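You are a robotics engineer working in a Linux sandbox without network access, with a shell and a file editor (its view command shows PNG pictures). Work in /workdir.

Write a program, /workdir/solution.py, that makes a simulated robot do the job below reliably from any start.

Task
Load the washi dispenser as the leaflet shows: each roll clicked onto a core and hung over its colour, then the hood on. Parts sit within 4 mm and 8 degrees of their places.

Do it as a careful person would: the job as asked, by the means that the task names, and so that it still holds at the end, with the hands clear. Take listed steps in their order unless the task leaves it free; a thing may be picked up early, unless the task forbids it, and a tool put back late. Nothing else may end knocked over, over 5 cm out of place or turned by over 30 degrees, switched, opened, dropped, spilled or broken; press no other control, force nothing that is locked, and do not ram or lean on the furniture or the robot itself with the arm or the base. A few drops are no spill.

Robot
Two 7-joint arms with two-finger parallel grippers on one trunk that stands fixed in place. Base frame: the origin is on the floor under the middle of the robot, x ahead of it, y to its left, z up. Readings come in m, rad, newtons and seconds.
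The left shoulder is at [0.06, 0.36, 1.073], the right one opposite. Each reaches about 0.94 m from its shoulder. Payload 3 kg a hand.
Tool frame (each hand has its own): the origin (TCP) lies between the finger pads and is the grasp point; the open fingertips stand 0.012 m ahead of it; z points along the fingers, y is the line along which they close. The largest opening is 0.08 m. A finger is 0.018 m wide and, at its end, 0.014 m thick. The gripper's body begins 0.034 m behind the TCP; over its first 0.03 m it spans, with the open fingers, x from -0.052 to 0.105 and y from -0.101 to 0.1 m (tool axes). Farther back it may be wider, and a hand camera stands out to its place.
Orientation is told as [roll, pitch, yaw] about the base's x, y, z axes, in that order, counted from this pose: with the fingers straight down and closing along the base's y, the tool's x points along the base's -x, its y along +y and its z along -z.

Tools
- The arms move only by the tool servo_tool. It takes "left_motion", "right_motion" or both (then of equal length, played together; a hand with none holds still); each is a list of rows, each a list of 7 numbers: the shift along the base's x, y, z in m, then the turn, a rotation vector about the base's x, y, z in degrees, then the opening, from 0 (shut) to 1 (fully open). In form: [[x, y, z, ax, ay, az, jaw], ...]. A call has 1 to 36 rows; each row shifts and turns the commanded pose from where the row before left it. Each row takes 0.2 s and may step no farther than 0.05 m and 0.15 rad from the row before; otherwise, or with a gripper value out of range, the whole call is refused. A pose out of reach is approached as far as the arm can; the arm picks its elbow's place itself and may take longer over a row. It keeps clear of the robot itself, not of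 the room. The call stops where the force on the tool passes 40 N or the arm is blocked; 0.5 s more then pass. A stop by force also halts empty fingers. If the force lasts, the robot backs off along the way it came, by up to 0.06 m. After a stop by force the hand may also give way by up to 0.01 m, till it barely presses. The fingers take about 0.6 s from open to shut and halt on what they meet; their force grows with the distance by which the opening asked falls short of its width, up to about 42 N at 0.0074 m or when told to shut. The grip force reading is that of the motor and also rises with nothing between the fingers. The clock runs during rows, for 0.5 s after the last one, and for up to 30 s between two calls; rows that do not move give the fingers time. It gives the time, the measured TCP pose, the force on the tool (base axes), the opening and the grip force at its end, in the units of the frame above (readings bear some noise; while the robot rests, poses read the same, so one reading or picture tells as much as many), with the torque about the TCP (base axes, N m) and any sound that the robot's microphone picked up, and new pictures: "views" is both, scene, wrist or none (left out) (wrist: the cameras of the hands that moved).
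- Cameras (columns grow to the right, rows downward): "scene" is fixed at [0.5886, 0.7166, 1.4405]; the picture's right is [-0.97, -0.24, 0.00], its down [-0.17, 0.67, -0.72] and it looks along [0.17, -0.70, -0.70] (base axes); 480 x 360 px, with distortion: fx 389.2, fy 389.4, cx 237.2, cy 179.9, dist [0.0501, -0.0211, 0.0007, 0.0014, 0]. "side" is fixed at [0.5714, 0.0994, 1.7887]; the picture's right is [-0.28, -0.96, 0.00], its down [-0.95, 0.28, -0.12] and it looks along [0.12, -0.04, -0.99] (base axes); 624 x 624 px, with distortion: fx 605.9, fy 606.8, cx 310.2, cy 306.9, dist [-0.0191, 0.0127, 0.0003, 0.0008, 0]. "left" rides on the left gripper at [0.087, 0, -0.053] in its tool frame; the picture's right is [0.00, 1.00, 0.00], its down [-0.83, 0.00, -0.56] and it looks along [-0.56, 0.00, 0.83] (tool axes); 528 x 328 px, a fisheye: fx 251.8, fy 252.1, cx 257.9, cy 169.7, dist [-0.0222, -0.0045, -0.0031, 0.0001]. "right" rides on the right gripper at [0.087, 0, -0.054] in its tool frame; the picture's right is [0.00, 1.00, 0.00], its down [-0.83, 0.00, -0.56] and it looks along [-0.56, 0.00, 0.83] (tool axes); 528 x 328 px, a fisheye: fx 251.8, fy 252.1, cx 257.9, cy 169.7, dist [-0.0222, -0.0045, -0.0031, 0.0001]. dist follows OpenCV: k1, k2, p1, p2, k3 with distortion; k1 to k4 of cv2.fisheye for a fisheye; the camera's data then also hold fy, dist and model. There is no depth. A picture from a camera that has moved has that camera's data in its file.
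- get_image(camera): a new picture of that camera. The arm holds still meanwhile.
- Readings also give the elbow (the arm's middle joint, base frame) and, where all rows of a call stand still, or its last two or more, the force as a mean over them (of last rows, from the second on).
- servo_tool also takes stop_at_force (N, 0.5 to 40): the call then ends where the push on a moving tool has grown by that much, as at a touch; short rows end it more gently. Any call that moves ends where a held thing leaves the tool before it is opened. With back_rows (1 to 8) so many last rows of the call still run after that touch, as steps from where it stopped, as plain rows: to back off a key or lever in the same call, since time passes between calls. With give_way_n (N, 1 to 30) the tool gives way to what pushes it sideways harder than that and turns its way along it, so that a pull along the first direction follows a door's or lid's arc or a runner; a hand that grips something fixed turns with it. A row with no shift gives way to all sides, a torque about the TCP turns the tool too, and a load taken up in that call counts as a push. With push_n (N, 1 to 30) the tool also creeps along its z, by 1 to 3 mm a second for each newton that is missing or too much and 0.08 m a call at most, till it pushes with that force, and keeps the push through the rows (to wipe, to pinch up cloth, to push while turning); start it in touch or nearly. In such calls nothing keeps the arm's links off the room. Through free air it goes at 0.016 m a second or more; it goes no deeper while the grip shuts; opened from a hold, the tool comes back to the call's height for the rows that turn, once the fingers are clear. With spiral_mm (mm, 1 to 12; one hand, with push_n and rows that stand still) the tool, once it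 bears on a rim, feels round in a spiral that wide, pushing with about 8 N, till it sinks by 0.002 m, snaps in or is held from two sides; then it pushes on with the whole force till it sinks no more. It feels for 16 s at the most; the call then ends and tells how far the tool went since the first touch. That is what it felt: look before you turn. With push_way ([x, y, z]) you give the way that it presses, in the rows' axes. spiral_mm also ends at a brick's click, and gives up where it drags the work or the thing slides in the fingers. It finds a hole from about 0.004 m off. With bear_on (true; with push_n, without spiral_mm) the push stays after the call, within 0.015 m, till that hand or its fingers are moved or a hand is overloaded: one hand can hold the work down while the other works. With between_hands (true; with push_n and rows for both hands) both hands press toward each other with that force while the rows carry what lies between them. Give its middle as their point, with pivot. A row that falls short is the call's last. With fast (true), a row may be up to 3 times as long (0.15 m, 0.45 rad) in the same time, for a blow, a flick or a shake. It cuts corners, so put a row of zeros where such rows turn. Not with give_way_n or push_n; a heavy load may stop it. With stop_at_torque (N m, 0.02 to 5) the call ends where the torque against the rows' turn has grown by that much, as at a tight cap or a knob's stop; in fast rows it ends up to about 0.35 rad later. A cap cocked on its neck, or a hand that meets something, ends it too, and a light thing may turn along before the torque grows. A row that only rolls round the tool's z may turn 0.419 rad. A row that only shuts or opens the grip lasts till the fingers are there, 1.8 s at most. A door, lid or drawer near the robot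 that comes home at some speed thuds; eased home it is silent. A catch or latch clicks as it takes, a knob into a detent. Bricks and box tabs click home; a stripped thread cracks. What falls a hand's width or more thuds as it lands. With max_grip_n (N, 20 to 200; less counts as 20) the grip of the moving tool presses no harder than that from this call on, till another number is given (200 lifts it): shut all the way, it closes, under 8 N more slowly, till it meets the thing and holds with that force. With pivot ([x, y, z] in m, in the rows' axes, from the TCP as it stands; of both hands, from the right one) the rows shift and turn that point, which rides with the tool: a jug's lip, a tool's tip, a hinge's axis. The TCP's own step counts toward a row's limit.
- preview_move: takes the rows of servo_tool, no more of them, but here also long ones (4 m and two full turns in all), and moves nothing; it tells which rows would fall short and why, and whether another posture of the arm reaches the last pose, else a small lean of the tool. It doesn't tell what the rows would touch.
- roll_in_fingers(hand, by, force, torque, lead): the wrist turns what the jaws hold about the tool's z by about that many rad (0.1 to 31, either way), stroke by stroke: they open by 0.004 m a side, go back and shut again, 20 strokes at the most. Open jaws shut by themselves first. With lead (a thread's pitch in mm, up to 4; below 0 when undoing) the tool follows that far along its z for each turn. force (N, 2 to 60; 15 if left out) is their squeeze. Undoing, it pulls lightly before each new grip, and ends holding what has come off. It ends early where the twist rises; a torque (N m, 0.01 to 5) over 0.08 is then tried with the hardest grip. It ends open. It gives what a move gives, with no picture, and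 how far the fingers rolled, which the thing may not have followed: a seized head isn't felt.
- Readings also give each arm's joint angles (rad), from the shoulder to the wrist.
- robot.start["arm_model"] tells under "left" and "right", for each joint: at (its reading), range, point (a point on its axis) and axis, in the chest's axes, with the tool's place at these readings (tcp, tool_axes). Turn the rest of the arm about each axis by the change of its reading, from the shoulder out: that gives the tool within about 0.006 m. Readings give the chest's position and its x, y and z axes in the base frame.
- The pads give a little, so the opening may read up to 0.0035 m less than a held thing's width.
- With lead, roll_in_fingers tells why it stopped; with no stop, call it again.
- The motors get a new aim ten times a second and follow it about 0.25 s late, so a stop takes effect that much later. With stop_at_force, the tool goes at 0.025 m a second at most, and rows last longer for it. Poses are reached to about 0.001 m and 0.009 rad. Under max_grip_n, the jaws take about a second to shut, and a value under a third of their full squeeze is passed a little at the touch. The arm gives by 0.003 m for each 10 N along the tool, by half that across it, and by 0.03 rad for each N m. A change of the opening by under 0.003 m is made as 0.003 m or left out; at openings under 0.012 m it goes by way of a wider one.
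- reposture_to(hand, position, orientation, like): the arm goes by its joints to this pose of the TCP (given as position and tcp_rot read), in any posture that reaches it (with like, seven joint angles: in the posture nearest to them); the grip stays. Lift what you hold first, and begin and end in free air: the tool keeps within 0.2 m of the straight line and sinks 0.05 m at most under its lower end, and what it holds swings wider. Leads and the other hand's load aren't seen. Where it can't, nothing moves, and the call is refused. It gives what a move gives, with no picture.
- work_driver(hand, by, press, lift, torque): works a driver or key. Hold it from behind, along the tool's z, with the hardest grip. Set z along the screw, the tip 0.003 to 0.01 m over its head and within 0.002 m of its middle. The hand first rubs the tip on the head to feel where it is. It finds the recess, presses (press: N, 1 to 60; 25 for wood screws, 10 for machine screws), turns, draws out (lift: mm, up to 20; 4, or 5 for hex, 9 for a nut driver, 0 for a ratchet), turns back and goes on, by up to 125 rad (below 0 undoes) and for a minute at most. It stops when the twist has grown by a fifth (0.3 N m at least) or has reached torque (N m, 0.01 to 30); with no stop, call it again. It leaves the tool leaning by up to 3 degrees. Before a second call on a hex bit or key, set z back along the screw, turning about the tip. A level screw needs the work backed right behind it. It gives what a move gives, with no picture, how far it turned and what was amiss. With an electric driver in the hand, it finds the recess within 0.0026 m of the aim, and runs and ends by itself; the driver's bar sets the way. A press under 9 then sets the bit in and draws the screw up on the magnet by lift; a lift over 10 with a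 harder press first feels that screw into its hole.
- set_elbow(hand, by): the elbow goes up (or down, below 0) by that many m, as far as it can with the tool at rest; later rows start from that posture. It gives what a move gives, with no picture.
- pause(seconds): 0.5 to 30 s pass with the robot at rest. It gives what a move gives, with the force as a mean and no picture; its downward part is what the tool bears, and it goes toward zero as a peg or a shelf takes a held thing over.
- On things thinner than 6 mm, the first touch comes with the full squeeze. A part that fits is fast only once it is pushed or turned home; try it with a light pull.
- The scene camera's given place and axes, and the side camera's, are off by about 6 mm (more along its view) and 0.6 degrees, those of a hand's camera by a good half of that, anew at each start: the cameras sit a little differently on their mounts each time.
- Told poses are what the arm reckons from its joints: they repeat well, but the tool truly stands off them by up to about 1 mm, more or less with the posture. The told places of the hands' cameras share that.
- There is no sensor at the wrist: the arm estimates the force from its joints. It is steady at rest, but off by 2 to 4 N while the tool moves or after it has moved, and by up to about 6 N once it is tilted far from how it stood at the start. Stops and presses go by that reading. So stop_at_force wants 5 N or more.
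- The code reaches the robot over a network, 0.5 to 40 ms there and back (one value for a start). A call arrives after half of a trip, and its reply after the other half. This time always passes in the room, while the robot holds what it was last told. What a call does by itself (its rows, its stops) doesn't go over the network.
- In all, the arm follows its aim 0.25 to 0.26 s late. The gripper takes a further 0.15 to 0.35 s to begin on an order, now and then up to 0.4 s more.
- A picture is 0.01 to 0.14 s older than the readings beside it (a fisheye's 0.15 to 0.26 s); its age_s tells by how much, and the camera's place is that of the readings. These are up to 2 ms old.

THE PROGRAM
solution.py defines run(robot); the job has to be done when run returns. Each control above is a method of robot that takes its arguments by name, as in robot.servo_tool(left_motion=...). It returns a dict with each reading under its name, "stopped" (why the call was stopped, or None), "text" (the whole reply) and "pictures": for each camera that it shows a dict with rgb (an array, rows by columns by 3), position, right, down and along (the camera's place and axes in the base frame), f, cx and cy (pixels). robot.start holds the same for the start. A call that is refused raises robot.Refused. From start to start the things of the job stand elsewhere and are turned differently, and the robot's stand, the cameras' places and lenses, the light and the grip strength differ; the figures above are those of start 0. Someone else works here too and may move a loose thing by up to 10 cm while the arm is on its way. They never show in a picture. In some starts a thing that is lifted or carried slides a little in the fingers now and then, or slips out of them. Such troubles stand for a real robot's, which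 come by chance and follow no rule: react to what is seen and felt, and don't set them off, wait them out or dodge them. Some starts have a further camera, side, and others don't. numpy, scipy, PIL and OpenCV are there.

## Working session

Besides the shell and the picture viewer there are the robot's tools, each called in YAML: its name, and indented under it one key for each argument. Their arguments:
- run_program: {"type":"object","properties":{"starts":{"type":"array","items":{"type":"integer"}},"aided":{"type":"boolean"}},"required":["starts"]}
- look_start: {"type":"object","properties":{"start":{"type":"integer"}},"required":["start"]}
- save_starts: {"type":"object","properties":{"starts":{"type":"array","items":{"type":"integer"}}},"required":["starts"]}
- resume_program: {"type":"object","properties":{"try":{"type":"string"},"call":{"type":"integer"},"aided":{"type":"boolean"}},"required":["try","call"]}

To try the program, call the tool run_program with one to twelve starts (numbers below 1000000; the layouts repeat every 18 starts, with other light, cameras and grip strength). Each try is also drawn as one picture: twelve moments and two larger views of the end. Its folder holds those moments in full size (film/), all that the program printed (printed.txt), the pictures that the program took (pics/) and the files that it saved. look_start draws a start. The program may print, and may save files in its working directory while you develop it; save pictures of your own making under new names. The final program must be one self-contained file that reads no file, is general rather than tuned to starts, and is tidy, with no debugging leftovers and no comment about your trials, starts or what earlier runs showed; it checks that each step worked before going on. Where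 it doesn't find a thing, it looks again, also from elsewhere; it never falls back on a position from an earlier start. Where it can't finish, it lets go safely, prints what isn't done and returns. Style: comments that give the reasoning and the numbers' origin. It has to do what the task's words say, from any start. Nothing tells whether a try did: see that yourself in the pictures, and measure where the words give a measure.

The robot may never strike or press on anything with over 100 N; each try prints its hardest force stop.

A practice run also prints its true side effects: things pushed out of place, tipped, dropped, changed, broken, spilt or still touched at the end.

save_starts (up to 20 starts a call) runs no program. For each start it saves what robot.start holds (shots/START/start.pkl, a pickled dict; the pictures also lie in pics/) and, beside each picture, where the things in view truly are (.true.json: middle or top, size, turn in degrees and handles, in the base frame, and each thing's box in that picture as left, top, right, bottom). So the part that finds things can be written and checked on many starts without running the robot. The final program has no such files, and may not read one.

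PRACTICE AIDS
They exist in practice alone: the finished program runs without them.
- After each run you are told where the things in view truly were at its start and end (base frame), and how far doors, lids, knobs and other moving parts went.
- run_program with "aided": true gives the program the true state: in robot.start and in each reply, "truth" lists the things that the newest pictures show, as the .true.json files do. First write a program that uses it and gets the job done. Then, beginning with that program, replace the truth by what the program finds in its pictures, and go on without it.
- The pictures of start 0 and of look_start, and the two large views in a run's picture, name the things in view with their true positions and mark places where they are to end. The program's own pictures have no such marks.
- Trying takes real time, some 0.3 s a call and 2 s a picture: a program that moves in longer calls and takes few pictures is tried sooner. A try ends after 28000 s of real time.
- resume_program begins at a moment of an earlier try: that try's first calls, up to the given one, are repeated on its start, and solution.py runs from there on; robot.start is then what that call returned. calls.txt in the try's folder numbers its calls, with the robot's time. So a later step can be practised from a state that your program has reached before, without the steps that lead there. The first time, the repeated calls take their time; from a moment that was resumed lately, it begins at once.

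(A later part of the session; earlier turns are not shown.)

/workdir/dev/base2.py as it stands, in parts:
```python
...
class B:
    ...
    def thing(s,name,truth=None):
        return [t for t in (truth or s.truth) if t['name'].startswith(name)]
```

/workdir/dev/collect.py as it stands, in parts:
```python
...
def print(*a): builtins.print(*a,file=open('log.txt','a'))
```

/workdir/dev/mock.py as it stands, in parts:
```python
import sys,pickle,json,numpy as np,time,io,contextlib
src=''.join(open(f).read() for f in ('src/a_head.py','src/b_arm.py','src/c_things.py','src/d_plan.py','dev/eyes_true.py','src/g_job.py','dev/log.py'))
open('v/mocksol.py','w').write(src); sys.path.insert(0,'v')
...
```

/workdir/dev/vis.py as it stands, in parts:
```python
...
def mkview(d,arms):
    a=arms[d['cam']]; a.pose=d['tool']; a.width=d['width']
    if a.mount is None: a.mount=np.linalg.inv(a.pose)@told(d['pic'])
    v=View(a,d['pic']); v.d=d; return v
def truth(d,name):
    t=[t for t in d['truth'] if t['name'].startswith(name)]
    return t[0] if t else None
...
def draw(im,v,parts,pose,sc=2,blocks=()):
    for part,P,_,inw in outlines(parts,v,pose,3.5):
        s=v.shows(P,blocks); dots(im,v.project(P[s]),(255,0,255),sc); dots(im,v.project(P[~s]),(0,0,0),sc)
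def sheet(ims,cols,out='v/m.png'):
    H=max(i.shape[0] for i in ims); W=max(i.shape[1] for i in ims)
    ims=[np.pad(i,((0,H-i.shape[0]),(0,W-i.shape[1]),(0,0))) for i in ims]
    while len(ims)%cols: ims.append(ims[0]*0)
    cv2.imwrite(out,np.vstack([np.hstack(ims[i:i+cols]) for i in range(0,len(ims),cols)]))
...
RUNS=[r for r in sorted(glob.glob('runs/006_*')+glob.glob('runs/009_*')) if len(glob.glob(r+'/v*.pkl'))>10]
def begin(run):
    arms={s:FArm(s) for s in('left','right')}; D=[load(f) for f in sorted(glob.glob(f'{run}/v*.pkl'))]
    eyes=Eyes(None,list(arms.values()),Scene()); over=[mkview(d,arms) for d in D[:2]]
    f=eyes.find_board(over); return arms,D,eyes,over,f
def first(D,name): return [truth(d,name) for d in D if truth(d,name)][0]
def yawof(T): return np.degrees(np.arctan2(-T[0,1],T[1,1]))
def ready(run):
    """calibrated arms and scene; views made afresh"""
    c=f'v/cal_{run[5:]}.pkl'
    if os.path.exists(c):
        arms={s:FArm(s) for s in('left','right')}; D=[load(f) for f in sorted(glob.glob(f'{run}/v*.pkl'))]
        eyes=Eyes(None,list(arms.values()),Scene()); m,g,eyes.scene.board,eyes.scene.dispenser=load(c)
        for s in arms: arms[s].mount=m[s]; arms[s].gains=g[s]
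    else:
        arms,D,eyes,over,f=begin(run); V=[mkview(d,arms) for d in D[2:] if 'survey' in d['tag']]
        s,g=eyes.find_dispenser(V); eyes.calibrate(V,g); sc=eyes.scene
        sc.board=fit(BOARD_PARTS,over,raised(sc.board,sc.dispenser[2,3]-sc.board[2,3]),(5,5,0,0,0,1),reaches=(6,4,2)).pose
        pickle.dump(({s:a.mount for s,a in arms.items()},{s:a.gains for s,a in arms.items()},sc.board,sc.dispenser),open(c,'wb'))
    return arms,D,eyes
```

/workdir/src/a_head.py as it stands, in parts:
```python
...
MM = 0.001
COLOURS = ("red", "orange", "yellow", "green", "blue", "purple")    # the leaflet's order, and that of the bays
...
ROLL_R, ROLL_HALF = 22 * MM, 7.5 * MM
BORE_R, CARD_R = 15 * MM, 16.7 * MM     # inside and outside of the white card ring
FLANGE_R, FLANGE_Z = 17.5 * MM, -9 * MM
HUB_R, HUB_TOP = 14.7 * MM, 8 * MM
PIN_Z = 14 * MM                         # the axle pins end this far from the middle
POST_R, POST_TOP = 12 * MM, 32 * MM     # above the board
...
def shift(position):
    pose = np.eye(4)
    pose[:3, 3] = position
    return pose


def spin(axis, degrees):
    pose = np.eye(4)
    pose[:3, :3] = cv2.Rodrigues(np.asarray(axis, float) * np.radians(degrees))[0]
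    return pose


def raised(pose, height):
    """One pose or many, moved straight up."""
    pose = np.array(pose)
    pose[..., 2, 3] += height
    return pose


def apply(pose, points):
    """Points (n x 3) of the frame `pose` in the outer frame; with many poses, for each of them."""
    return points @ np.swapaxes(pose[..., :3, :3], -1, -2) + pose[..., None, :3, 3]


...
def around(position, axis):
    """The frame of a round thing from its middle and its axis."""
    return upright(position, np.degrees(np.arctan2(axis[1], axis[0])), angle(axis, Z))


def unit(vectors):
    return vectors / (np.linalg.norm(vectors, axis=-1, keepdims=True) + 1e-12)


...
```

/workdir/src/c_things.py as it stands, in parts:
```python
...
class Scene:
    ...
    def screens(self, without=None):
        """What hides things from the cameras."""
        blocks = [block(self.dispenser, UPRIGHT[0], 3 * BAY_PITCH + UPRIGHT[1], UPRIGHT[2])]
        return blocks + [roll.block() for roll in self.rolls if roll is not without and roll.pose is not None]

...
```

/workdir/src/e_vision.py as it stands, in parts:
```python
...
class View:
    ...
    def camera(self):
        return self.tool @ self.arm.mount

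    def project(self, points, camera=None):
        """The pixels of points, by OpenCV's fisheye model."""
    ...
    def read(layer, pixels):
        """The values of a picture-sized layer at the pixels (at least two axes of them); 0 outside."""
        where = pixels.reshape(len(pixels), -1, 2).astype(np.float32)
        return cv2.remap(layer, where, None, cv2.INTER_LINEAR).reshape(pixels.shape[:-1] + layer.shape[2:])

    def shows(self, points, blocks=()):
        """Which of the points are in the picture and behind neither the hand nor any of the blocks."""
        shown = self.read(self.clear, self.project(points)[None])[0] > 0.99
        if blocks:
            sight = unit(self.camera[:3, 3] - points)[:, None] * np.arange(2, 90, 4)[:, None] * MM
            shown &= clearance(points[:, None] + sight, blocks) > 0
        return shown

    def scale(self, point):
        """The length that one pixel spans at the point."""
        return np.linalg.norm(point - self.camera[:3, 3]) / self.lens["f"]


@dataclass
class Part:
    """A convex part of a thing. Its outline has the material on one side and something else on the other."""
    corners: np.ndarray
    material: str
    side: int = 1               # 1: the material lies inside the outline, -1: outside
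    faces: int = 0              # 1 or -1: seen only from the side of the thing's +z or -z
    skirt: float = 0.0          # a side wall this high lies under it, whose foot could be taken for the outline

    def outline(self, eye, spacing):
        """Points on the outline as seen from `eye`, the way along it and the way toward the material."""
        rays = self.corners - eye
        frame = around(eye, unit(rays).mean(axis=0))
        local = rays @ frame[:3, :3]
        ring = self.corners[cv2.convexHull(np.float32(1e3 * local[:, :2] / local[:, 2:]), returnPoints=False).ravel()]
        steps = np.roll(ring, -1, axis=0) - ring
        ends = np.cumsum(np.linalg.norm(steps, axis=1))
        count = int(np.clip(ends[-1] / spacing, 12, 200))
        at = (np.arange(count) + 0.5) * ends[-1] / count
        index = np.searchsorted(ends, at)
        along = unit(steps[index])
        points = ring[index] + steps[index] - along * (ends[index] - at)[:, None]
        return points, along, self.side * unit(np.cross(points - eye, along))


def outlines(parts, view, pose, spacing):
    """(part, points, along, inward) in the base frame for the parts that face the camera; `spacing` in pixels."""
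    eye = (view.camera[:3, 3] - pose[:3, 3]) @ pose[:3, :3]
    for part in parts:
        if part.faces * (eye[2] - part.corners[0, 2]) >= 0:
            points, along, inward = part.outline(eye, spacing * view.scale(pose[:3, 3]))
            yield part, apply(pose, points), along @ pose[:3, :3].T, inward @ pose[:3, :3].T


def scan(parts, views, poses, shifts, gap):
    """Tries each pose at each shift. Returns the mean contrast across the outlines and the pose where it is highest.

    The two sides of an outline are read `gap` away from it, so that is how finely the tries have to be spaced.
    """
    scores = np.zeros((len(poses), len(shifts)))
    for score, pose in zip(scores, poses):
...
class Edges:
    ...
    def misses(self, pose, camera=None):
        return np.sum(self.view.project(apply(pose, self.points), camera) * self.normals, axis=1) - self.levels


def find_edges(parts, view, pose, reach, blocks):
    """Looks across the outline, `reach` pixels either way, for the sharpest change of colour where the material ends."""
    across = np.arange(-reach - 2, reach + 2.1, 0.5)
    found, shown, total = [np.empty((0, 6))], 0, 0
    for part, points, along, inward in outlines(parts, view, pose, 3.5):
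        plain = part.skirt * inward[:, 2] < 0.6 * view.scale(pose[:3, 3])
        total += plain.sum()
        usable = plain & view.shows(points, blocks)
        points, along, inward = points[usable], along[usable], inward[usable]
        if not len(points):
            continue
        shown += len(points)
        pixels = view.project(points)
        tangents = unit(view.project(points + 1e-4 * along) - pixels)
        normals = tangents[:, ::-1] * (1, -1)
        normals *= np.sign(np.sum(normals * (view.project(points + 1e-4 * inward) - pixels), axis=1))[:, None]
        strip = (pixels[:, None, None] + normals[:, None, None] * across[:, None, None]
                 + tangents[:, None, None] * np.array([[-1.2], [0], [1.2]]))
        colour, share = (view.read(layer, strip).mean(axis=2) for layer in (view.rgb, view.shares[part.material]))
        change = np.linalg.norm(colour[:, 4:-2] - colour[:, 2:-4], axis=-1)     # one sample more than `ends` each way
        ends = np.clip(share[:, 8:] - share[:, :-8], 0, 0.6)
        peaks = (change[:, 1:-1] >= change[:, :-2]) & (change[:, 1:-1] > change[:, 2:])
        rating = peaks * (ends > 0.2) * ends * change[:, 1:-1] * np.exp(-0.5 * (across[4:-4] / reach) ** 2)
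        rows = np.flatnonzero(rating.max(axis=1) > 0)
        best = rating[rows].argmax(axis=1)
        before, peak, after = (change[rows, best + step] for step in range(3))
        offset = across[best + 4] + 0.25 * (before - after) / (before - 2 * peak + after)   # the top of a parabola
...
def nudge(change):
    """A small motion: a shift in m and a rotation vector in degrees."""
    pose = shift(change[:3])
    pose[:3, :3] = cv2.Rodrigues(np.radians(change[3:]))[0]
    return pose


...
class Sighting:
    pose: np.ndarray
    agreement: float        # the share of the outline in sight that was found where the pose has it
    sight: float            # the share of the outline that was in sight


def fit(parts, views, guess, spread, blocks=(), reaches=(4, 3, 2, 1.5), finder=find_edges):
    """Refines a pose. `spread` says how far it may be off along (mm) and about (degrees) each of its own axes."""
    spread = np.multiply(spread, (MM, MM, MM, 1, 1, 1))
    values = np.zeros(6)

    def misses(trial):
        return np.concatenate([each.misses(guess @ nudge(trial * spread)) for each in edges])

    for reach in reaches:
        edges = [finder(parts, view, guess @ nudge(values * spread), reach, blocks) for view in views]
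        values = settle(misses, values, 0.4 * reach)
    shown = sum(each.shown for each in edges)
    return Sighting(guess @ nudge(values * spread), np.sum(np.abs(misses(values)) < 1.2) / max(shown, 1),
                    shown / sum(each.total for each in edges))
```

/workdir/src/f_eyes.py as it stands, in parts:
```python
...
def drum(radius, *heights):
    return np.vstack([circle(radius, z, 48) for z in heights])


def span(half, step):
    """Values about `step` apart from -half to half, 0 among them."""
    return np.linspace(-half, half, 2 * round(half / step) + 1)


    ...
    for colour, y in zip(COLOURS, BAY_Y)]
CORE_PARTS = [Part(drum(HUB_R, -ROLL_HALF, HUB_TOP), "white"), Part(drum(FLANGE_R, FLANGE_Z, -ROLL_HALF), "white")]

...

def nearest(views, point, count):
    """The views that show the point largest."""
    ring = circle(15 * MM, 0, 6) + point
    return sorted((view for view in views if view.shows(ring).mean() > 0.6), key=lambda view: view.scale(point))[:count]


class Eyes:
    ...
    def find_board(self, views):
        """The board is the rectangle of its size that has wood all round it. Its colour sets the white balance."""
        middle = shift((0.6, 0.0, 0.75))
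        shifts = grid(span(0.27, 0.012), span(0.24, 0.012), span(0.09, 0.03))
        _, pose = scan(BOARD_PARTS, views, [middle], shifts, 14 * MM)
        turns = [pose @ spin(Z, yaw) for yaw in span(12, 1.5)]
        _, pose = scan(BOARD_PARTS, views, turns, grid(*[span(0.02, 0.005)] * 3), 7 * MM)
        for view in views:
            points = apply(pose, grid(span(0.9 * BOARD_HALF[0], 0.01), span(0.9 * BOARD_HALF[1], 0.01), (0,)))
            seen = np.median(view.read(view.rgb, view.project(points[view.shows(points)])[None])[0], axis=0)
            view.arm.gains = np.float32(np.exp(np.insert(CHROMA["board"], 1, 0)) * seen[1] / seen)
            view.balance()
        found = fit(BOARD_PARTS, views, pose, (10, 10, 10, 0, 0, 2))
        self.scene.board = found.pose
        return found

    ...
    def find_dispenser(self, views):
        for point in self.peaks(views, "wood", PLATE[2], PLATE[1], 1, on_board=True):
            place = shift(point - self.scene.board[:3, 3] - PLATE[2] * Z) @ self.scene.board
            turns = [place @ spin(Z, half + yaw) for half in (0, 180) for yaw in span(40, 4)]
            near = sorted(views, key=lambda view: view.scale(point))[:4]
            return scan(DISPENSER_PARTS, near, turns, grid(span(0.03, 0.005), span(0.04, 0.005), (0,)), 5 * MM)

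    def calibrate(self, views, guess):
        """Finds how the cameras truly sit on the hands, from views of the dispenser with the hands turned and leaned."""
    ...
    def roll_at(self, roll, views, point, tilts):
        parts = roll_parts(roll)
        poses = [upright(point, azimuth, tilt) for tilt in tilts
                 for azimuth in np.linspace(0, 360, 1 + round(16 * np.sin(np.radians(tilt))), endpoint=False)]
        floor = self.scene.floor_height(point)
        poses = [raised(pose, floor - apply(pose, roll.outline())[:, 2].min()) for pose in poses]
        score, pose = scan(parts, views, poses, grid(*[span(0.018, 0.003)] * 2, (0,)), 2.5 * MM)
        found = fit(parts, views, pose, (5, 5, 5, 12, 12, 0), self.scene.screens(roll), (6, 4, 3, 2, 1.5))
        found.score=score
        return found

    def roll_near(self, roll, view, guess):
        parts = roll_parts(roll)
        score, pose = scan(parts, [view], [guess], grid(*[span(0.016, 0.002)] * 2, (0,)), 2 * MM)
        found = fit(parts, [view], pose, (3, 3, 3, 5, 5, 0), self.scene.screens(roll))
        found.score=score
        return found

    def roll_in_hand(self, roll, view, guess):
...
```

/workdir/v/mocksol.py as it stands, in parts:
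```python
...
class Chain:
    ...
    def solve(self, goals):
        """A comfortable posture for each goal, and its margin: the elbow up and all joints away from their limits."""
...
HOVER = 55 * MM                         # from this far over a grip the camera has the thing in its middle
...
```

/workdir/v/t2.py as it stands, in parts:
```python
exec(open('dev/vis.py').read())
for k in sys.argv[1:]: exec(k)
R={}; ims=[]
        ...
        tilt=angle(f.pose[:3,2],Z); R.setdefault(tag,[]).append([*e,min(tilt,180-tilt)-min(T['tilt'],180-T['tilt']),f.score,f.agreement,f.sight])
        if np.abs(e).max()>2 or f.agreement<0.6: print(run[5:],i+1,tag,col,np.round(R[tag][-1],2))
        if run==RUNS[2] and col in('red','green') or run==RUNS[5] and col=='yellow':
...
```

View /workdir/v/m.png

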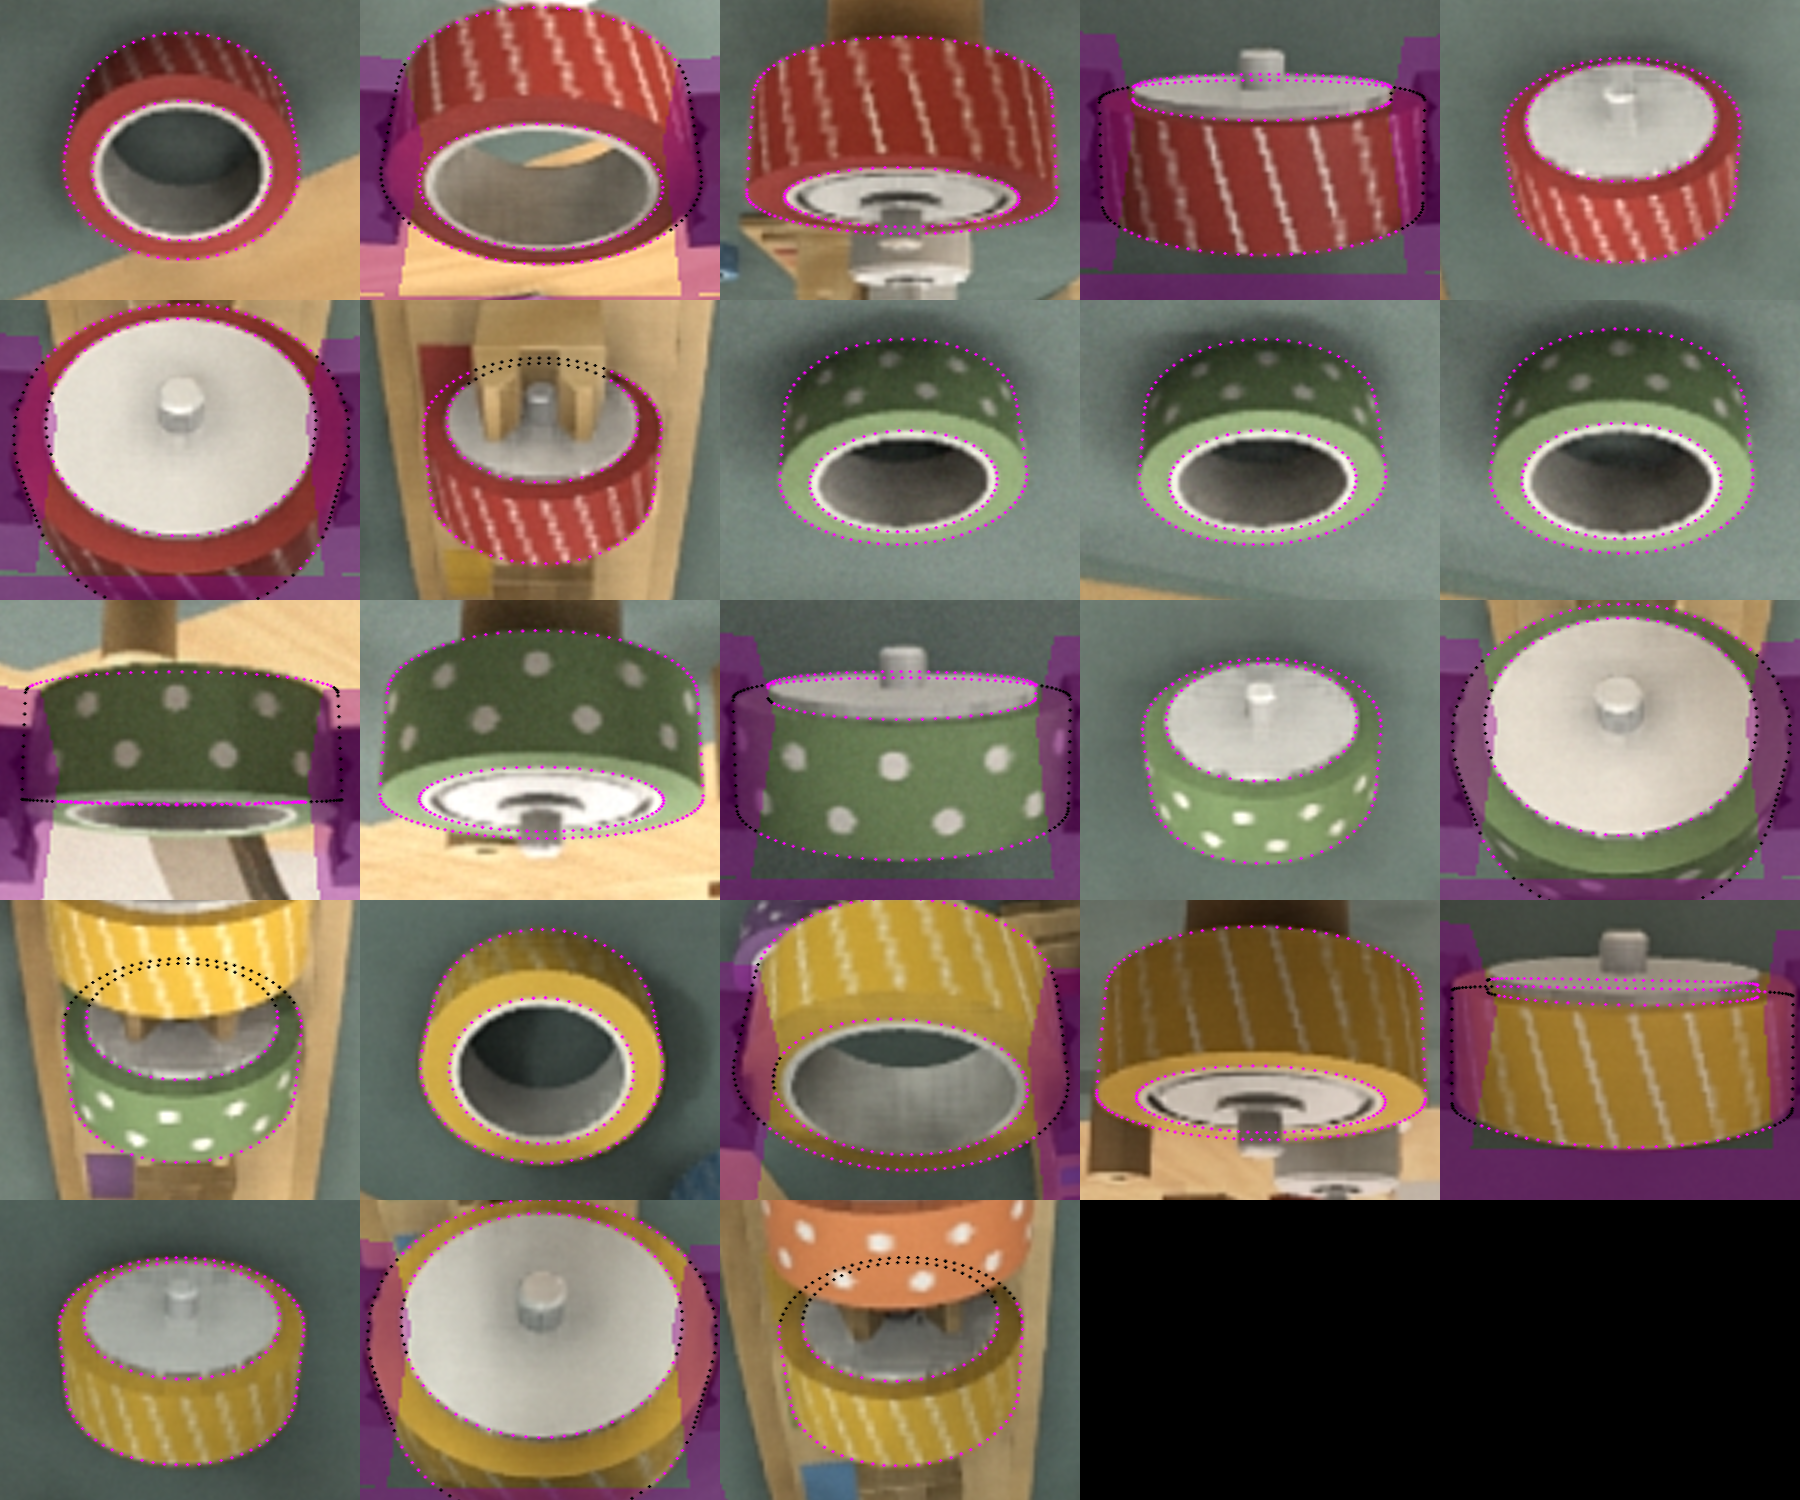

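```bash
cd /workdir && cp src/e_vision.py v/e_vision_old.py && python - <<'EOF'
s=open('src/e_vision.py').read()
a=s.index('@dataclass\nclass Part:'); b=s.index('@dataclass\nclass Edges:')
new='''@dataclass
class Part:
    """A convex part of a thing. The parts of one thing are stacked along its z."""
    corners: np.ndarray
    material: str
    side: int = 1               # 1: the material lies inside the outline, -1: outside
    skirt: float = 0.0          # a side wall this high lies under it, whose foot could be taken for the outline


def along_ring(ring, spacing):
    """Evenly spaced points on a closed line, and the way along it at each."""
    steps = np.roll(ring, -1, axis=0) - ring
    ends = np.cumsum(np.linalg.norm(steps, axis=1))
    count = int(np.clip(ends[-1] / spacing, 8, 200))
    at = (np.arange(count) + 0.5) * ends[-1] / count
    index = np.searchsorted(ends, at)
    along = unit(steps[index])
    return ring[index] + steps[index] - along * (ends[index] - at)[:, None], along


def outlines(parts, view, pose, spacing):
    """The stretches of outline where the camera should see a material end, `spacing` pixels from point to point.

    Yields the material, the points, the way along the outline and the way toward the material, in the base frame.
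    """
    eye = (view.camera[:3, 3] - pose[:3, 3]) @ pose[:3, :3]
    # Of stacked parts, one can only hide those that lie farther along z from the eye.
    parts = sorted(parts, key=lambda part: max(part.corners[:, 2].min() - eye[2], eye[2] - part.corners[:, 2].max()))
    rings, walls = [], []
    for part in parts:
        rays = part.corners - eye
        local = rays @ around(eye, unit(rays).mean(axis=0))[:3, :3]
        ring = cv2.convexHull(np.float32(1e3 * local[:, :2] / local[:, 2:]), returnPoints=False).ravel()
        rings.append(part.corners[ring])
        walls.append(unit(np.cross(rays[ring], np.roll(rays[ring], -1, axis=0))))
    pixel = view.scale(pose[:3, 3])
    for rank, part in enumerate(parts):
        points, along = along_ring(rings[rank], spacing * pixel)
        inward = part.side * unit(np.cross(points - eye, along))
        stretches = {}
        open_ = part.skirt * inward[:, 2] < 0.6 * pixel
        for other_rank, other in enumerate(parts):
            if other is not part:
                # Outlines less than two pixels apart blur into one, so neither of them is used.
                inside = (unit(points - eye) @ walls[other_rank].T).min(axis=1) * view.lens["f"]
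                if other_rank > rank and other.material != part.material:
                    stretches[other.material] = stretches.get(other.material, False) | open_ & (inside > 2)
                open_ &= inside < -2
        stretches[None] = open_
        for behind, chosen in stretches.items():
            # Shade greys the white parts, so a colour next to them tells their outline better.
            material, side = (behind, -1) if behind and part.material == "white" else (part.material, 1)
            if chosen.any():
                yield material, apply(pose, points[chosen]), along[chosen] @ pose[:3, :3].T, side * inward[chosen] @ pose[:3, :3].T


def scan(parts, views, poses, shifts, gap, count=1):
    """Tries each pose at each shift. Returns the `count` poses, each at its best shift, that explain most outline.

    The two sides of an outline are read `gap` away from it, so that is how finely the tries have to be spaced.
    """
    scores = np.zeros((len(poses), len(shifts)))
    for score, pose in zip(scores, poses):
        for view in views:
            for material, points, _, inward in outlines(parts, view, pose, 9):
                inner, outer = (view.project(points + side * gap * inward + shifts[:, None]) for side in (1, -1))
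                contrast = view.read(view.shares[material], inner) - view.read(view.shares[material], outer)
                score += np.sum((contrast - 0.1) * view.read(view.clear, outer), axis=1)
    return [shift(shifts[scores[best].argmax()]) @ poses[best] for best in np.argsort(-scores.max(axis=1))[:count]]


'''
s=s[:a]+new+s[b:]
s=s.replace('''    for part, points, along, inward in outlines(parts, view, pose, 3.5):
        plain = part.skirt * inward[:, 2] < 0.6 * view.scale(pose[:3, 3])
        total += plain.sum()
        usable = plain & view.shows(points, blocks)
''','''    for material, points, along, inward in outlines(parts, view, pose, 3.5):
        total += len(points)
        usable = view.shows(points, blocks)
''').replace("view.shares[part.material]))","view.shares[material]))")
s=s.replace('''    sight: float            # the share of the outline that was in sight
''','''    sight: float            # the share of the outline that was in sight
    evidence: float         # points found, less half of those missed
''').replace('''    return Sighting(guess @ nudge(values * spread), np.sum(np.abs(misses(values)) < 1.2) / max(shown, 1),
                    shown / sum(each.total for each in edges))''','''    hits = np.sum(np.abs(misses(values)) < 1.2)
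    return Sighting(guess @ nudge(values * spread), hits / max(shown, 1), shown / max(sum(each.total for each in edges), 1),
                    hits - (shown - hits) / 2)''')
open('src/e_vision.py','w').write(s)

s=open('src/f_eyes.py').read()
a=s.index('CORE_PARTS ='); b=s.index('def nearest')
s=s[:a]+'''FLANGE = [Part(drum(FLANGE_R, FLANGE_Z, -ROLL_HALF), "white"), Part(drum(PIN_R, -PIN_Z, FLANGE_Z), "white")]
CORE_PARTS = [FLANGE[0], Part(drum(HUB_R, -ROLL_HALF, HUB_TOP), "white")]


def roll_parts(roll):
    tape = Part(drum(ROLL_R, -ROLL_HALF, ROLL_HALF), roll.colour)
    cards = [Part(drum(CARD_R, side * (ROLL_HALF + 0.01 * MM)), "white") for side in (1, -1)]
    return [tape, cards[0], Part(drum(PIN_R, HUB_TOP, PIN_Z), "white")] + FLANGE if roll.cored else [tape] + cards


'''+s[b:]
s=s.replace('_, pose = scan(','pose, = scan(').replace('score, pose = scan(','pose, = scan(').replace('        found.score=score\n','')
s=s.replace('''        pose, = scan(parts, [view], [guess @ spin(Y, turn) for turn in span(30, 6)], shifts, 1.5 * MM)
        found = fit(parts, [view], pose, (3, 0.5, 3, 2, 6, 0), (), (6, 4, 3, 2, 1.5))
        return found''','''        poses = scan(parts, [view], [guess @ spin(Y, turn) for turn in span(30, 6)], shifts, 1.5 * MM, 4)
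        return max((fit(parts, [view], pose, (3, 0.5, 3, 2, 6, 0), (), (6, 4, 3, 2, 1.5)) for pose in [guess] + poses), key=lambda found: found.evidence)''')
open('src/f_eyes.py','w').write(s)
s=open('src/a_head.py').read()
s=s.replace('PIN_Z = 14 * MM                         #','PIN_R, PIN_Z = 2.8 * MM, 14 * MM        #')
open('src/a_head.py','w').write(s)
s=open('dev/vis.py').read()
s=s.replace("s,g=eyes.find_dispenser(V)","g,=eyes.find_dispenser(V)")
open('dev/vis.py','w').write(s)
s=open('v/t2.py').read().replace('f.score','f.evidence').replace("np.abs(e).max()>2 or","np.abs(e).max()>3 or abs(R[tag][-1][3])>2 or")
open('v/t2.py','w').write(s)
EOF
export OMP_NUM_THREADS=1 OPENBLAS_NUM_THREADS=1 && time python v/t2.py 2>&1 | tail -50
```

```text
006_start2 34 pick_press_give_core green [ 21.21 -29.23 -10.32   0.62 127.5    0.94   1.  ]
pick_set_down_give_core 6 
    [  0.15   0.39  -2.12   0.19 132.08   0.96   1.  ] 
    [0.44 0.34 0.1  0.07 7.42 0.02 0.  ]
carry_set_down_give_core 5 
    [-1.27  0.45 -0.47  0.79 94.    0.85  0.68] 
    [ 0.29  0.44  0.3   0.4  21.02  0.06  0.03]
pick_press_give_core 27 
    [  1.28  -0.7   -2.1    0.36 133.7    0.97   1.  ] 
    [3.94 5.61 1.68 0.22 6.64 0.03 0.  ]
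carry_press_give_core 24 
    [-0.9   0.36 -0.36  0.82 98.42  0.86  0.69] 
    [ 0.91  0.53  0.92  0.39 20.79  0.06  0.04]
pick_set_down_stand 24 
    [  0.39   0.4   -1.07   0.36 157.     0.92   1.  ] 
    [ 0.29  0.41  0.65  0.17 10.69  0.04  0.  ]
carry_set_down_stand 23 
    [ 1.11  0.33 -1.39 -0.18 69.52  0.98  0.53] 
    [ 0.49  0.56  0.76  0.14 15.05  0.02  0.09]
pick_hang 23 
    [  0.86   0.53  -1.02  -0.36 111.74   0.92   1.  ] 
    [ 0.54  0.45  0.55  0.38 12.23  0.04  0.  ]
carry_hang 23 
    [  0.75   0.47  -1.11  -1.21 103.96   0.99   0.54] 
    [0.68 0.44 0.69 0.51 8.06 0.01 0.05]
hang 23 
    [ 0.53  0.44 -1.11 -0.47 75.72  0.92  0.68] 
    [ 0.53  0.45  0.55  0.36 10.13  0.06  0.09]
real	0m20.196s
user	0m19.715s
sys	0m0.220s
```

View /workdir/v/m.png

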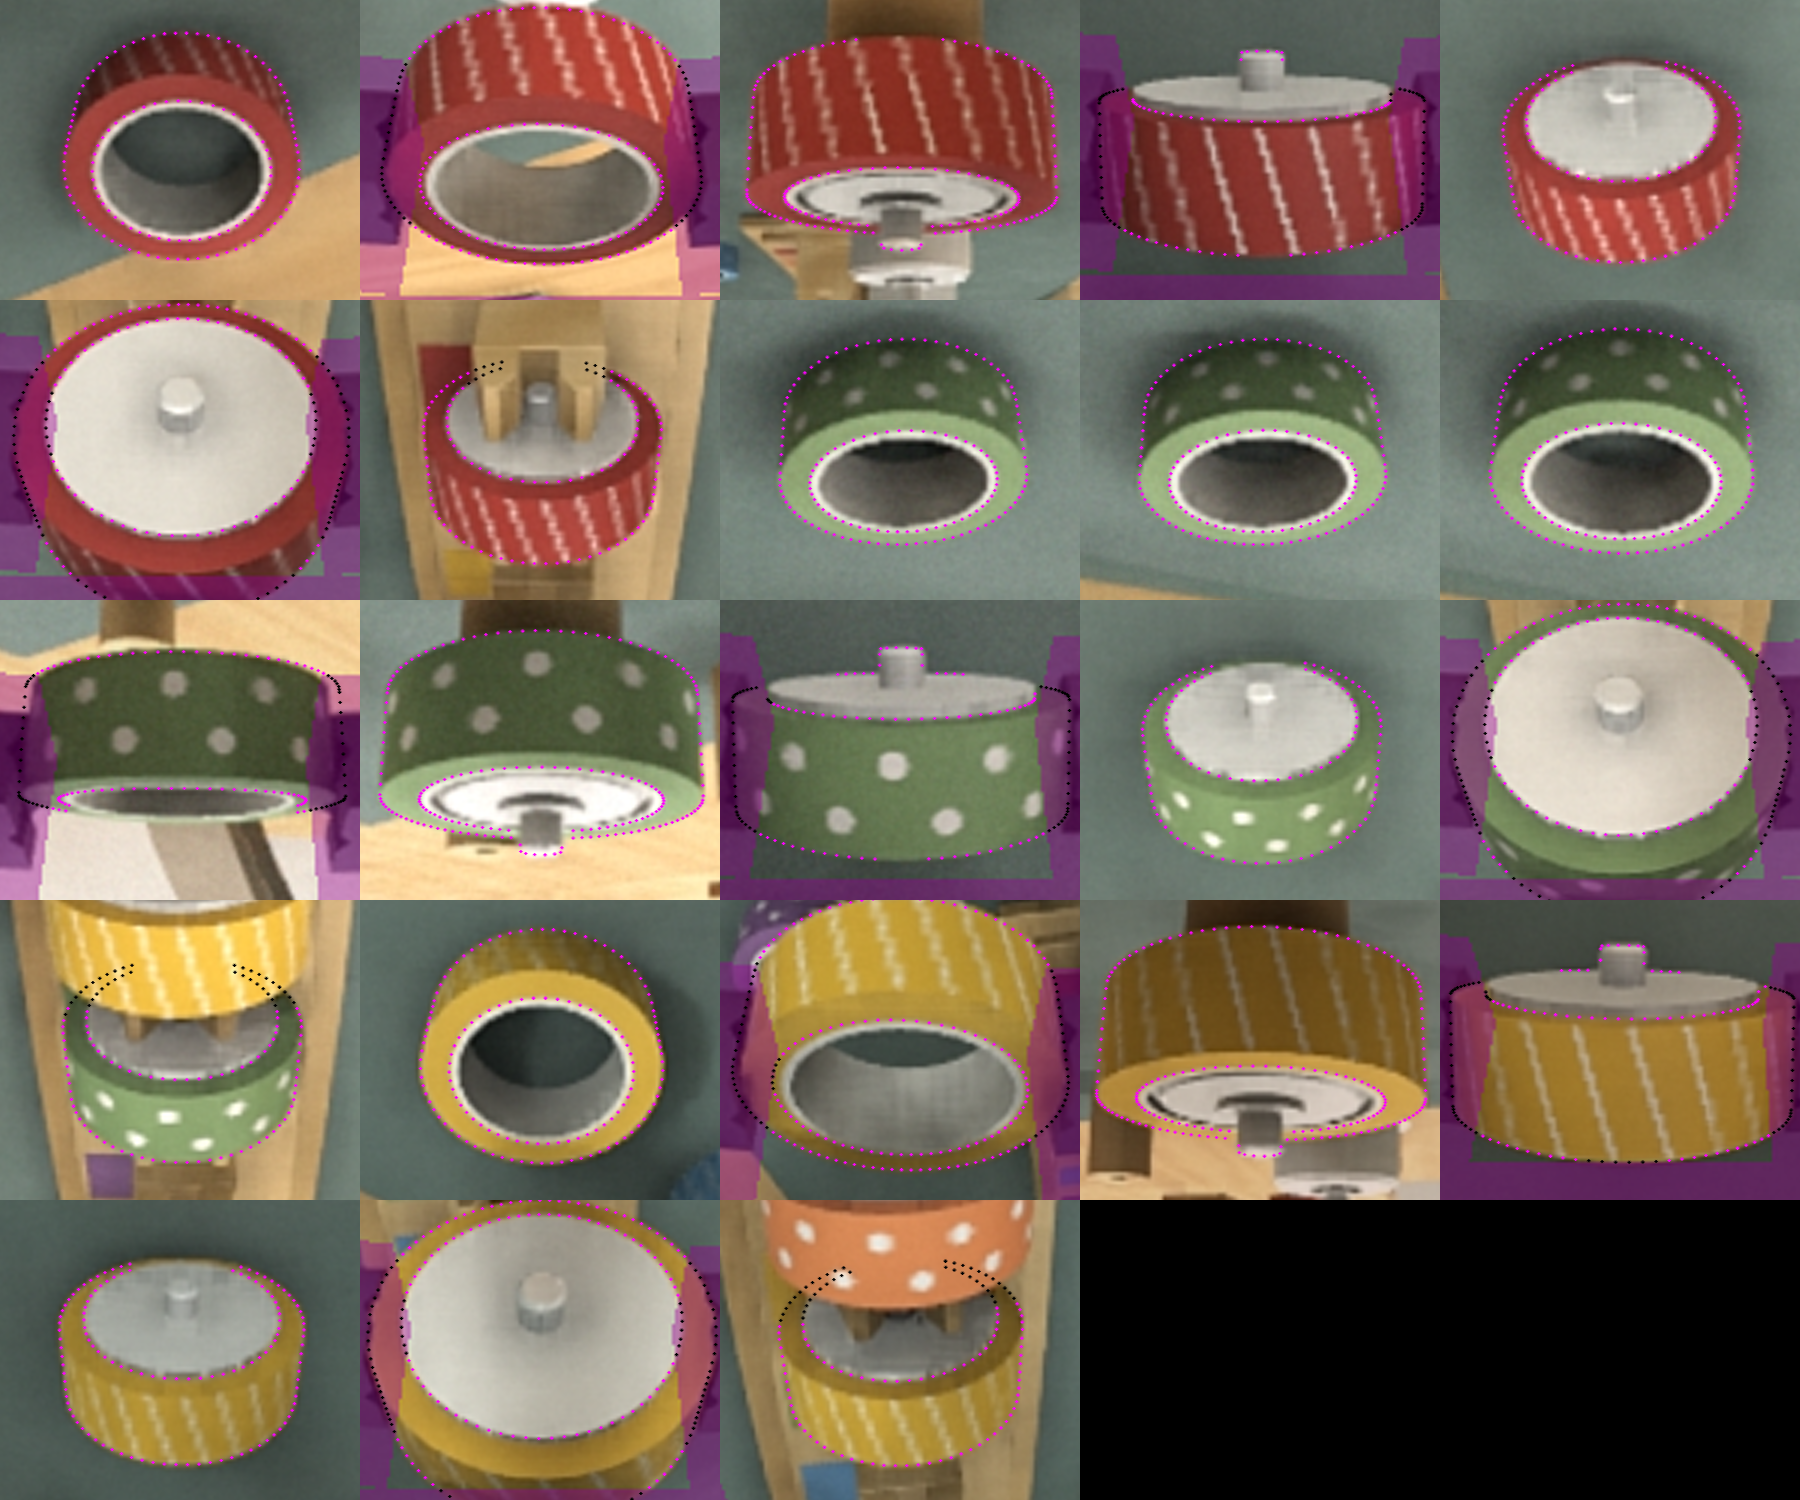

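```bash
cd /workdir && cat > v/t3.py <<'EOF'
exec(open('dev/vis.py').read())
for k in sys.argv[1:]: exec(k)
rows=[]; Y0={}
for run in RUNS[:6]:
    arms,D,eyes=ready(run); sc=eyes.scene
    for i,d in enumerate(D):
        tag=d['tag']
        if 'survey' in tag or 'cover' in tag: continue
        col=d['colour'] if tag!='hang' else COLOURS[(COLOURS+('hood',)).index(d['colour'])-1]
        for r in sc.rolls: r.pose,r.cored,r.hung=d['rolls'][r.colour]
        roll=sc.rolls[COLOURS.index(col)]; T=truth(d,col); v=mkview(d,arms)
        if T is None: continue
        if tag.startswith('carry'):
            if d['width']<0.03: continue
            take=D[i-1]['tool']; g=np.linalg.inv(raised(take,-HOVER))@roll.pose
            f=eyes.roll_in_hand(roll,v,g); bl=()
            f=fit(roll_parts(roll),[v],f.pose,(3,3,3,5,5,0)); Y0.setdefault((run[5:],d['cam']),[]).append((np.linalg.inv(v.tool)@f.pose)[1,3]*1000)
        else: f=eyes.roll_near(roll,v,roll.pose); bl=sc.screens(roll)
        c=np.array(T['centre'])
        if abs(c[2]-0.756)<1e-4: c[2]=0.7565
        if np.linalg.norm(f.pose[:3,3]-c)>0.006: continue
        E=find_edges(roll_parts(roll),v,f.pose,1.5,bl); P=E.points.copy(); r=np.hypot(P[:,0],P[:,1]); m0=E.misses(f.pose)
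        rad=P*(1,1,0)/r[:,None]; 
        tape=r>0.021; fl=(r>0.0171)&~tape&(P[:,2]<0); card=(r>0.016)&~tape&~fl; pin=r<0.004
        dirs=[rad*tape[:,None], (tape|card)[:,None]*P*(0,0,1)/ROLL_HALF, rad*card[:,None], rad*fl[:,None], (fl&(P[:,2]<-0.0085))[:,None]*-Z, pin[:,None]*np.sign(P*(0,0,1))*(np.abs(P[:,2:])>0.0135), rad*pin[:,None]]
        J=[]
        for dd in dirs:
            E.points=P+dd*1e-4; J.append((E.misses(f.pose)-m0)*10)
        E.points=P
        K=[(E.misses(shift(a*1e-4)@f.pose)-m0)*10 for a in np.eye(3)]+[(E.misses(f.pose@spin(a,0.1))-m0)*10 for a in (X,Y)]
        ok=np.abs(m0)<1; rows.append((tag,np.array(J).T[ok],np.array(K).T[ok],m0[ok],(f.pose[:3,3]-c)*1000,v.tool))
for k,v in Y0.items(): print(k,np.round(np.mean(v),2),np.round(np.std(v),2),len(v))
for sig in (0.5,):
  A=np.zeros((7,7)); b=np.zeros(7); s=0.6
  for tag,J,K,m,e,tool in rows:
    J2=np.vstack([J/s,np.zeros((3,7))]); K2=np.vstack([K/s,np.eye(3,5)/sig]); r=np.concatenate([m/s,e/sig])
    Pm=np.eye(len(r))-K2@np.linalg.pinv(K2); A+=J2.T@Pm@J2; b+=J2.T@Pm@r
  x=-np.linalg.solve(A,b); print('ROLL_R HALF CARD_R FL_R FL_Z PIN_Z PIN_R',x.round(3))
  R={}
  for tag,J,K,m,e,tool in rows:
    p=-np.linalg.lstsq(K,m+J@x,rcond=None)[0]; R.setdefault(tag,[]).append([*((e+p[:3])@tool[:3,:3]),np.std(m),np.std(m+J@x+K@p)])
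  for k,v in R.items(): print(k,len(v),np.mean(v,0).round(2),np.std(v,0).round(2)[:3])
EOF
export OMP_NUM_THREADS=1 OPENBLAS_NUM_THREADS=1 && time python v/t3.py 2>&1 | tail -50
```

```text
('006_start0', 'right') 0.29 0.0 1
('006_start0', 'left') 0.56 0.04 3
('006_start1', 'left') -0.34 0.1 4
('006_start1', 'right') 0.52 0.52 6
('006_start2', 'left') 0.33 0.08 13
('006_start2', 'right') 0.52 0.58 5
('006_start3', 'left') 0.43 0.02 3
('006_start4', 'left') 0.65 0.19 17
('006_start4', 'right') 0.23 0.13 5
('006_start5', 'right') 0.13 0.2 6
('006_start5', 'left') 0.46 0.14 12
ROLL_R HALF CARD_R FL_R FL_Z PIN_Z PIN_R [0.155 0.129 0.028 0.047 0.166 0.264 0.114]
pick_set_down_give_core 6 [-0.34  0.43 -1.01  0.25  0.24] [0.41 0.33 0.31]
carry_set_down_give_core 5 [-2.06  0.51  0.15  0.41  0.36] [0.42 0.47 0.29]
pick_press_give_core 26 [-0.04  0.39 -0.45  0.23  0.22] [0.51 0.43 0.47]
carry_press_give_core 24 [-1.78  0.45  0.26  0.4   0.35] [0.89 0.61 0.99]
pick_set_down_stand 24 [-0.02  0.39 -0.17  0.32  0.31] [0.3  0.41 0.65]
carry_set_down_stand 23 [ 0.23  0.38 -0.9   0.22  0.2 ] [0.51 0.57 0.76]
pick_hang 23 [ 0.17  0.51 -0.16  0.25  0.23] [0.56 0.46 0.59]
carry_hang 23 [ 0.24  0.47 -0.84  0.22  0.22] [0.63 0.44 0.68]
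hang 23 [ 0.01  0.42 -0.32  0.27  0.26] [0.52 0.44 0.59]
real	0m21.358s
user	0m20.934s
sys	0m0.195s
```

```bash
cd /workdir && cat > v/t4.py <<'EOF'
exec(open('dev/vis.py').read())
for k in sys.argv[1:]: exec(k)
_load=load
def load(f):
    d=_load(f)
    if isinstance(d,dict) and 'pic' in d: d['pic']['cx']+=OFF[0]; d['pic']['cy']+=OFF[1]
    return d
M=[];E=[];C=[]
for run in RUNS:
    arms,D,eyes,over,f=begin(run); V=[mkview(d,arms) for d in D[2:] if 'survey' in d['tag']]
    g,=eyes.find_dispenser(V); eyes.calibrate(V,g); m,vals,ed=eyes.debug
    M+= list(vals[1:3]*(1000,1000,1000,1,1,1)); T=first(D,'washi disp')
    E.append([*((eyes.scene.dispenser[:3,3]-(*T['centre'][:2],0.749))*1000),(yawof(eyes.scene.dispenser)-T['yaw']-90+180)%360-180,np.sqrt(np.mean(np.minimum(m**2,1)))])
print(OFF,'mount',np.mean(M,0).round(2),np.std(M,0).round(2)); print('   disp',np.mean(E,0).round(3),np.std(E,0).round(2))
EOF
export OMP_NUM_THREADS=1 OPENBLAS_NUM_THREADS=1 && (time python v/t4.py "OFF=(0,0)" & python v/t4.py "OFF=(-0.5,-0.5)"; wait; python v/t4.py "OFF=(0.5,0.5)" & python v/t4.py "OFF=(-1,-1)"; wait) 2>&1 | tail -50
```

```text
(-0.5, -0.5) mount [ 0.34  0.07  0.12 -0.07 -0.11 -0.02] [2.53 2.03 3.31 0.19 0.19 0.25]
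   disp [ 0.251  0.313  0.213 -0.005  0.269] [0.23 0.22 0.23 0.05 0.02]
(0, 0) mount [ 0.38  0.14  0.09 -0.17 -0.01 -0.01] [2.53 2.03 3.31 0.19 0.19 0.25]
   disp [ 0.242  0.308  0.223 -0.017  0.269] [0.23 0.22 0.29 0.05 0.02]

real	1m0.951s
user	0m56.558s
sys	0m2.792s
(0.5, 0.5) mount [ 0.39  0.22  0.06 -0.27  0.1   0.01] [2.53 2.03 3.31 0.19 0.19 0.25]
   disp [ 0.23   0.304  0.251 -0.025  0.268] [0.23 0.22 0.26 0.05 0.02]
(-1, -1) mount [ 0.31 -0.01  0.15  0.03 -0.22 -0.03] [2.53 2.02 3.31 0.19 0.19 0.25]
   disp [0.262 0.319 0.188 0.006 0.271] [0.23 0.22 0.25 0.05 0.02]
```

```bash
cd /workdir && cat > v/t5.py <<'EOF'
exec(open('dev/vis.py').read())
ims=[]
for run,i in ((RUNS[2],13),(RUNS[5],27),(RUNS[4],13),(RUNS[4],20)):
    arms,D,eyes=ready(run); sc=eyes.scene; d=D[i]; col=d['colour']; print(d['tag'],d['width'])
    for r in sc.rolls: r.pose,r.cored,r.hung=d['rolls'][r.colour]
    roll=sc.rolls[COLOURS.index(col)]; T=truth(d,col); v=mkview(d,arms)
    take=D[i-1]['tool']; g=np.linalg.inv(raised(take,-HOVER))@roll.pose
    f=eyes.roll_in_hand(roll,v,g); print((np.linalg.inv(v.tool)@f.pose)[:3,3]*1000,g[:3,3]*1000,(T['centre']-v.tool[:3,3])@v.tool[:3,:3]*1000)
    im=cv2.resize(v.lens['rgb'][...,::-1],None,fx=6,fy=6,interpolation=cv2.INTER_CUBIC); draw(im,v,roll_parts(roll),f.pose,6)
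    p=(v.project(f.pose[:3,3])*6).astype(int); ims.append(im[p[1]-330:p[1]+300,p[0]-420:p[0]+420])
sheet(ims,2)
EOF
export OMP_NUM_THREADS=1 OPENBLAS_NUM_THREADS=1 && python v/t5.py; for r in 2 4; do python - <<EOF
import pickle,glob
print([(d['tag'][:11],d['width']) for d in (pickle.load(open(f,'rb')) for f in sorted(glob.glob('runs/006_start$r/v*.pkl'))) if d['tag'].startswith('carry')])
EOF
done
```

```text
carry_press_give_core 0.0411
[-1.44233162  0.15371739  5.9794122 ] [ 0.17316494 -0.121069    6.99966829] [-0.30978216  0.0431215   6.80015997]
carry_press_give_core 0.0412
[0.41436879 0.20754711 6.80128094] [-0.02660159 -0.09117377  7.10077318] [ 0.85100597 -0.35466722  6.2       ]
carry_press_give_core 0.041
[-1.54462012  0.41771474  7.98448061] [0.3290261  0.41630109 8.92515743] [-0.55650895  0.20869731  7.88775908]
carry_press_give_core 0.0414
[-0.67322854  0.7710481   5.51824838] [-0.4058635   0.01185048  7.70228112] [ 0.58068499 -0.20353549  5.8992693 ]
[('carry_press', 0.0411), ('carry_set_d', 0.0432), ('carry_hang', 0.0424), ('carry_press', 0.0408), ('carry_set_d', 0.0429), ('carry_hang', 0.0426), ('carry_press', 0.0406), ('carry_set_d', 0.0432), ('carry_hang', 0.0424), ('carry_press', 0.0408), ('carry_set_d', 0.0432), ('carry_hang', 0.0424), ('carry_press', 0.0406), ('carry_set_d', 0.0432), ('carry_hang', 0.0424), ('carry_press', 0.0408), ('carry_set_d', 0.0429), ('carry_hang', 0.0424), ('carry_cover', 0.0192)]
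[('carry_press', 0.041), ('carry_set_d', 0.0429), ('carry_hang', 0.0426), ('carry_press', 0.0414), ('carry_set_d', 0.0433), ('carry_hang', 0.0426), ('carry_set_d', 0.041), ('carry_press', 0.0407), ('carry_set_d', 0.0433), ('carry_hang', 0.0426), ('carry_set_d', 0.041), ('carry_press', 0.0407), ('carry_set_d', 0.0433), ('carry_hang', 0.0426), ('carry_set_d', 0.0407), ('carry_press', 0.041), ('carry_set_d', 0.0433), ('carry_hang', 0.0426), ('carry_set_d', 0.0407), ('carry_press', 0.0407), ('carry_set_d', 0.0429), ('carry_hang', 0.0426), ('carry_cover', 0.019)]
```

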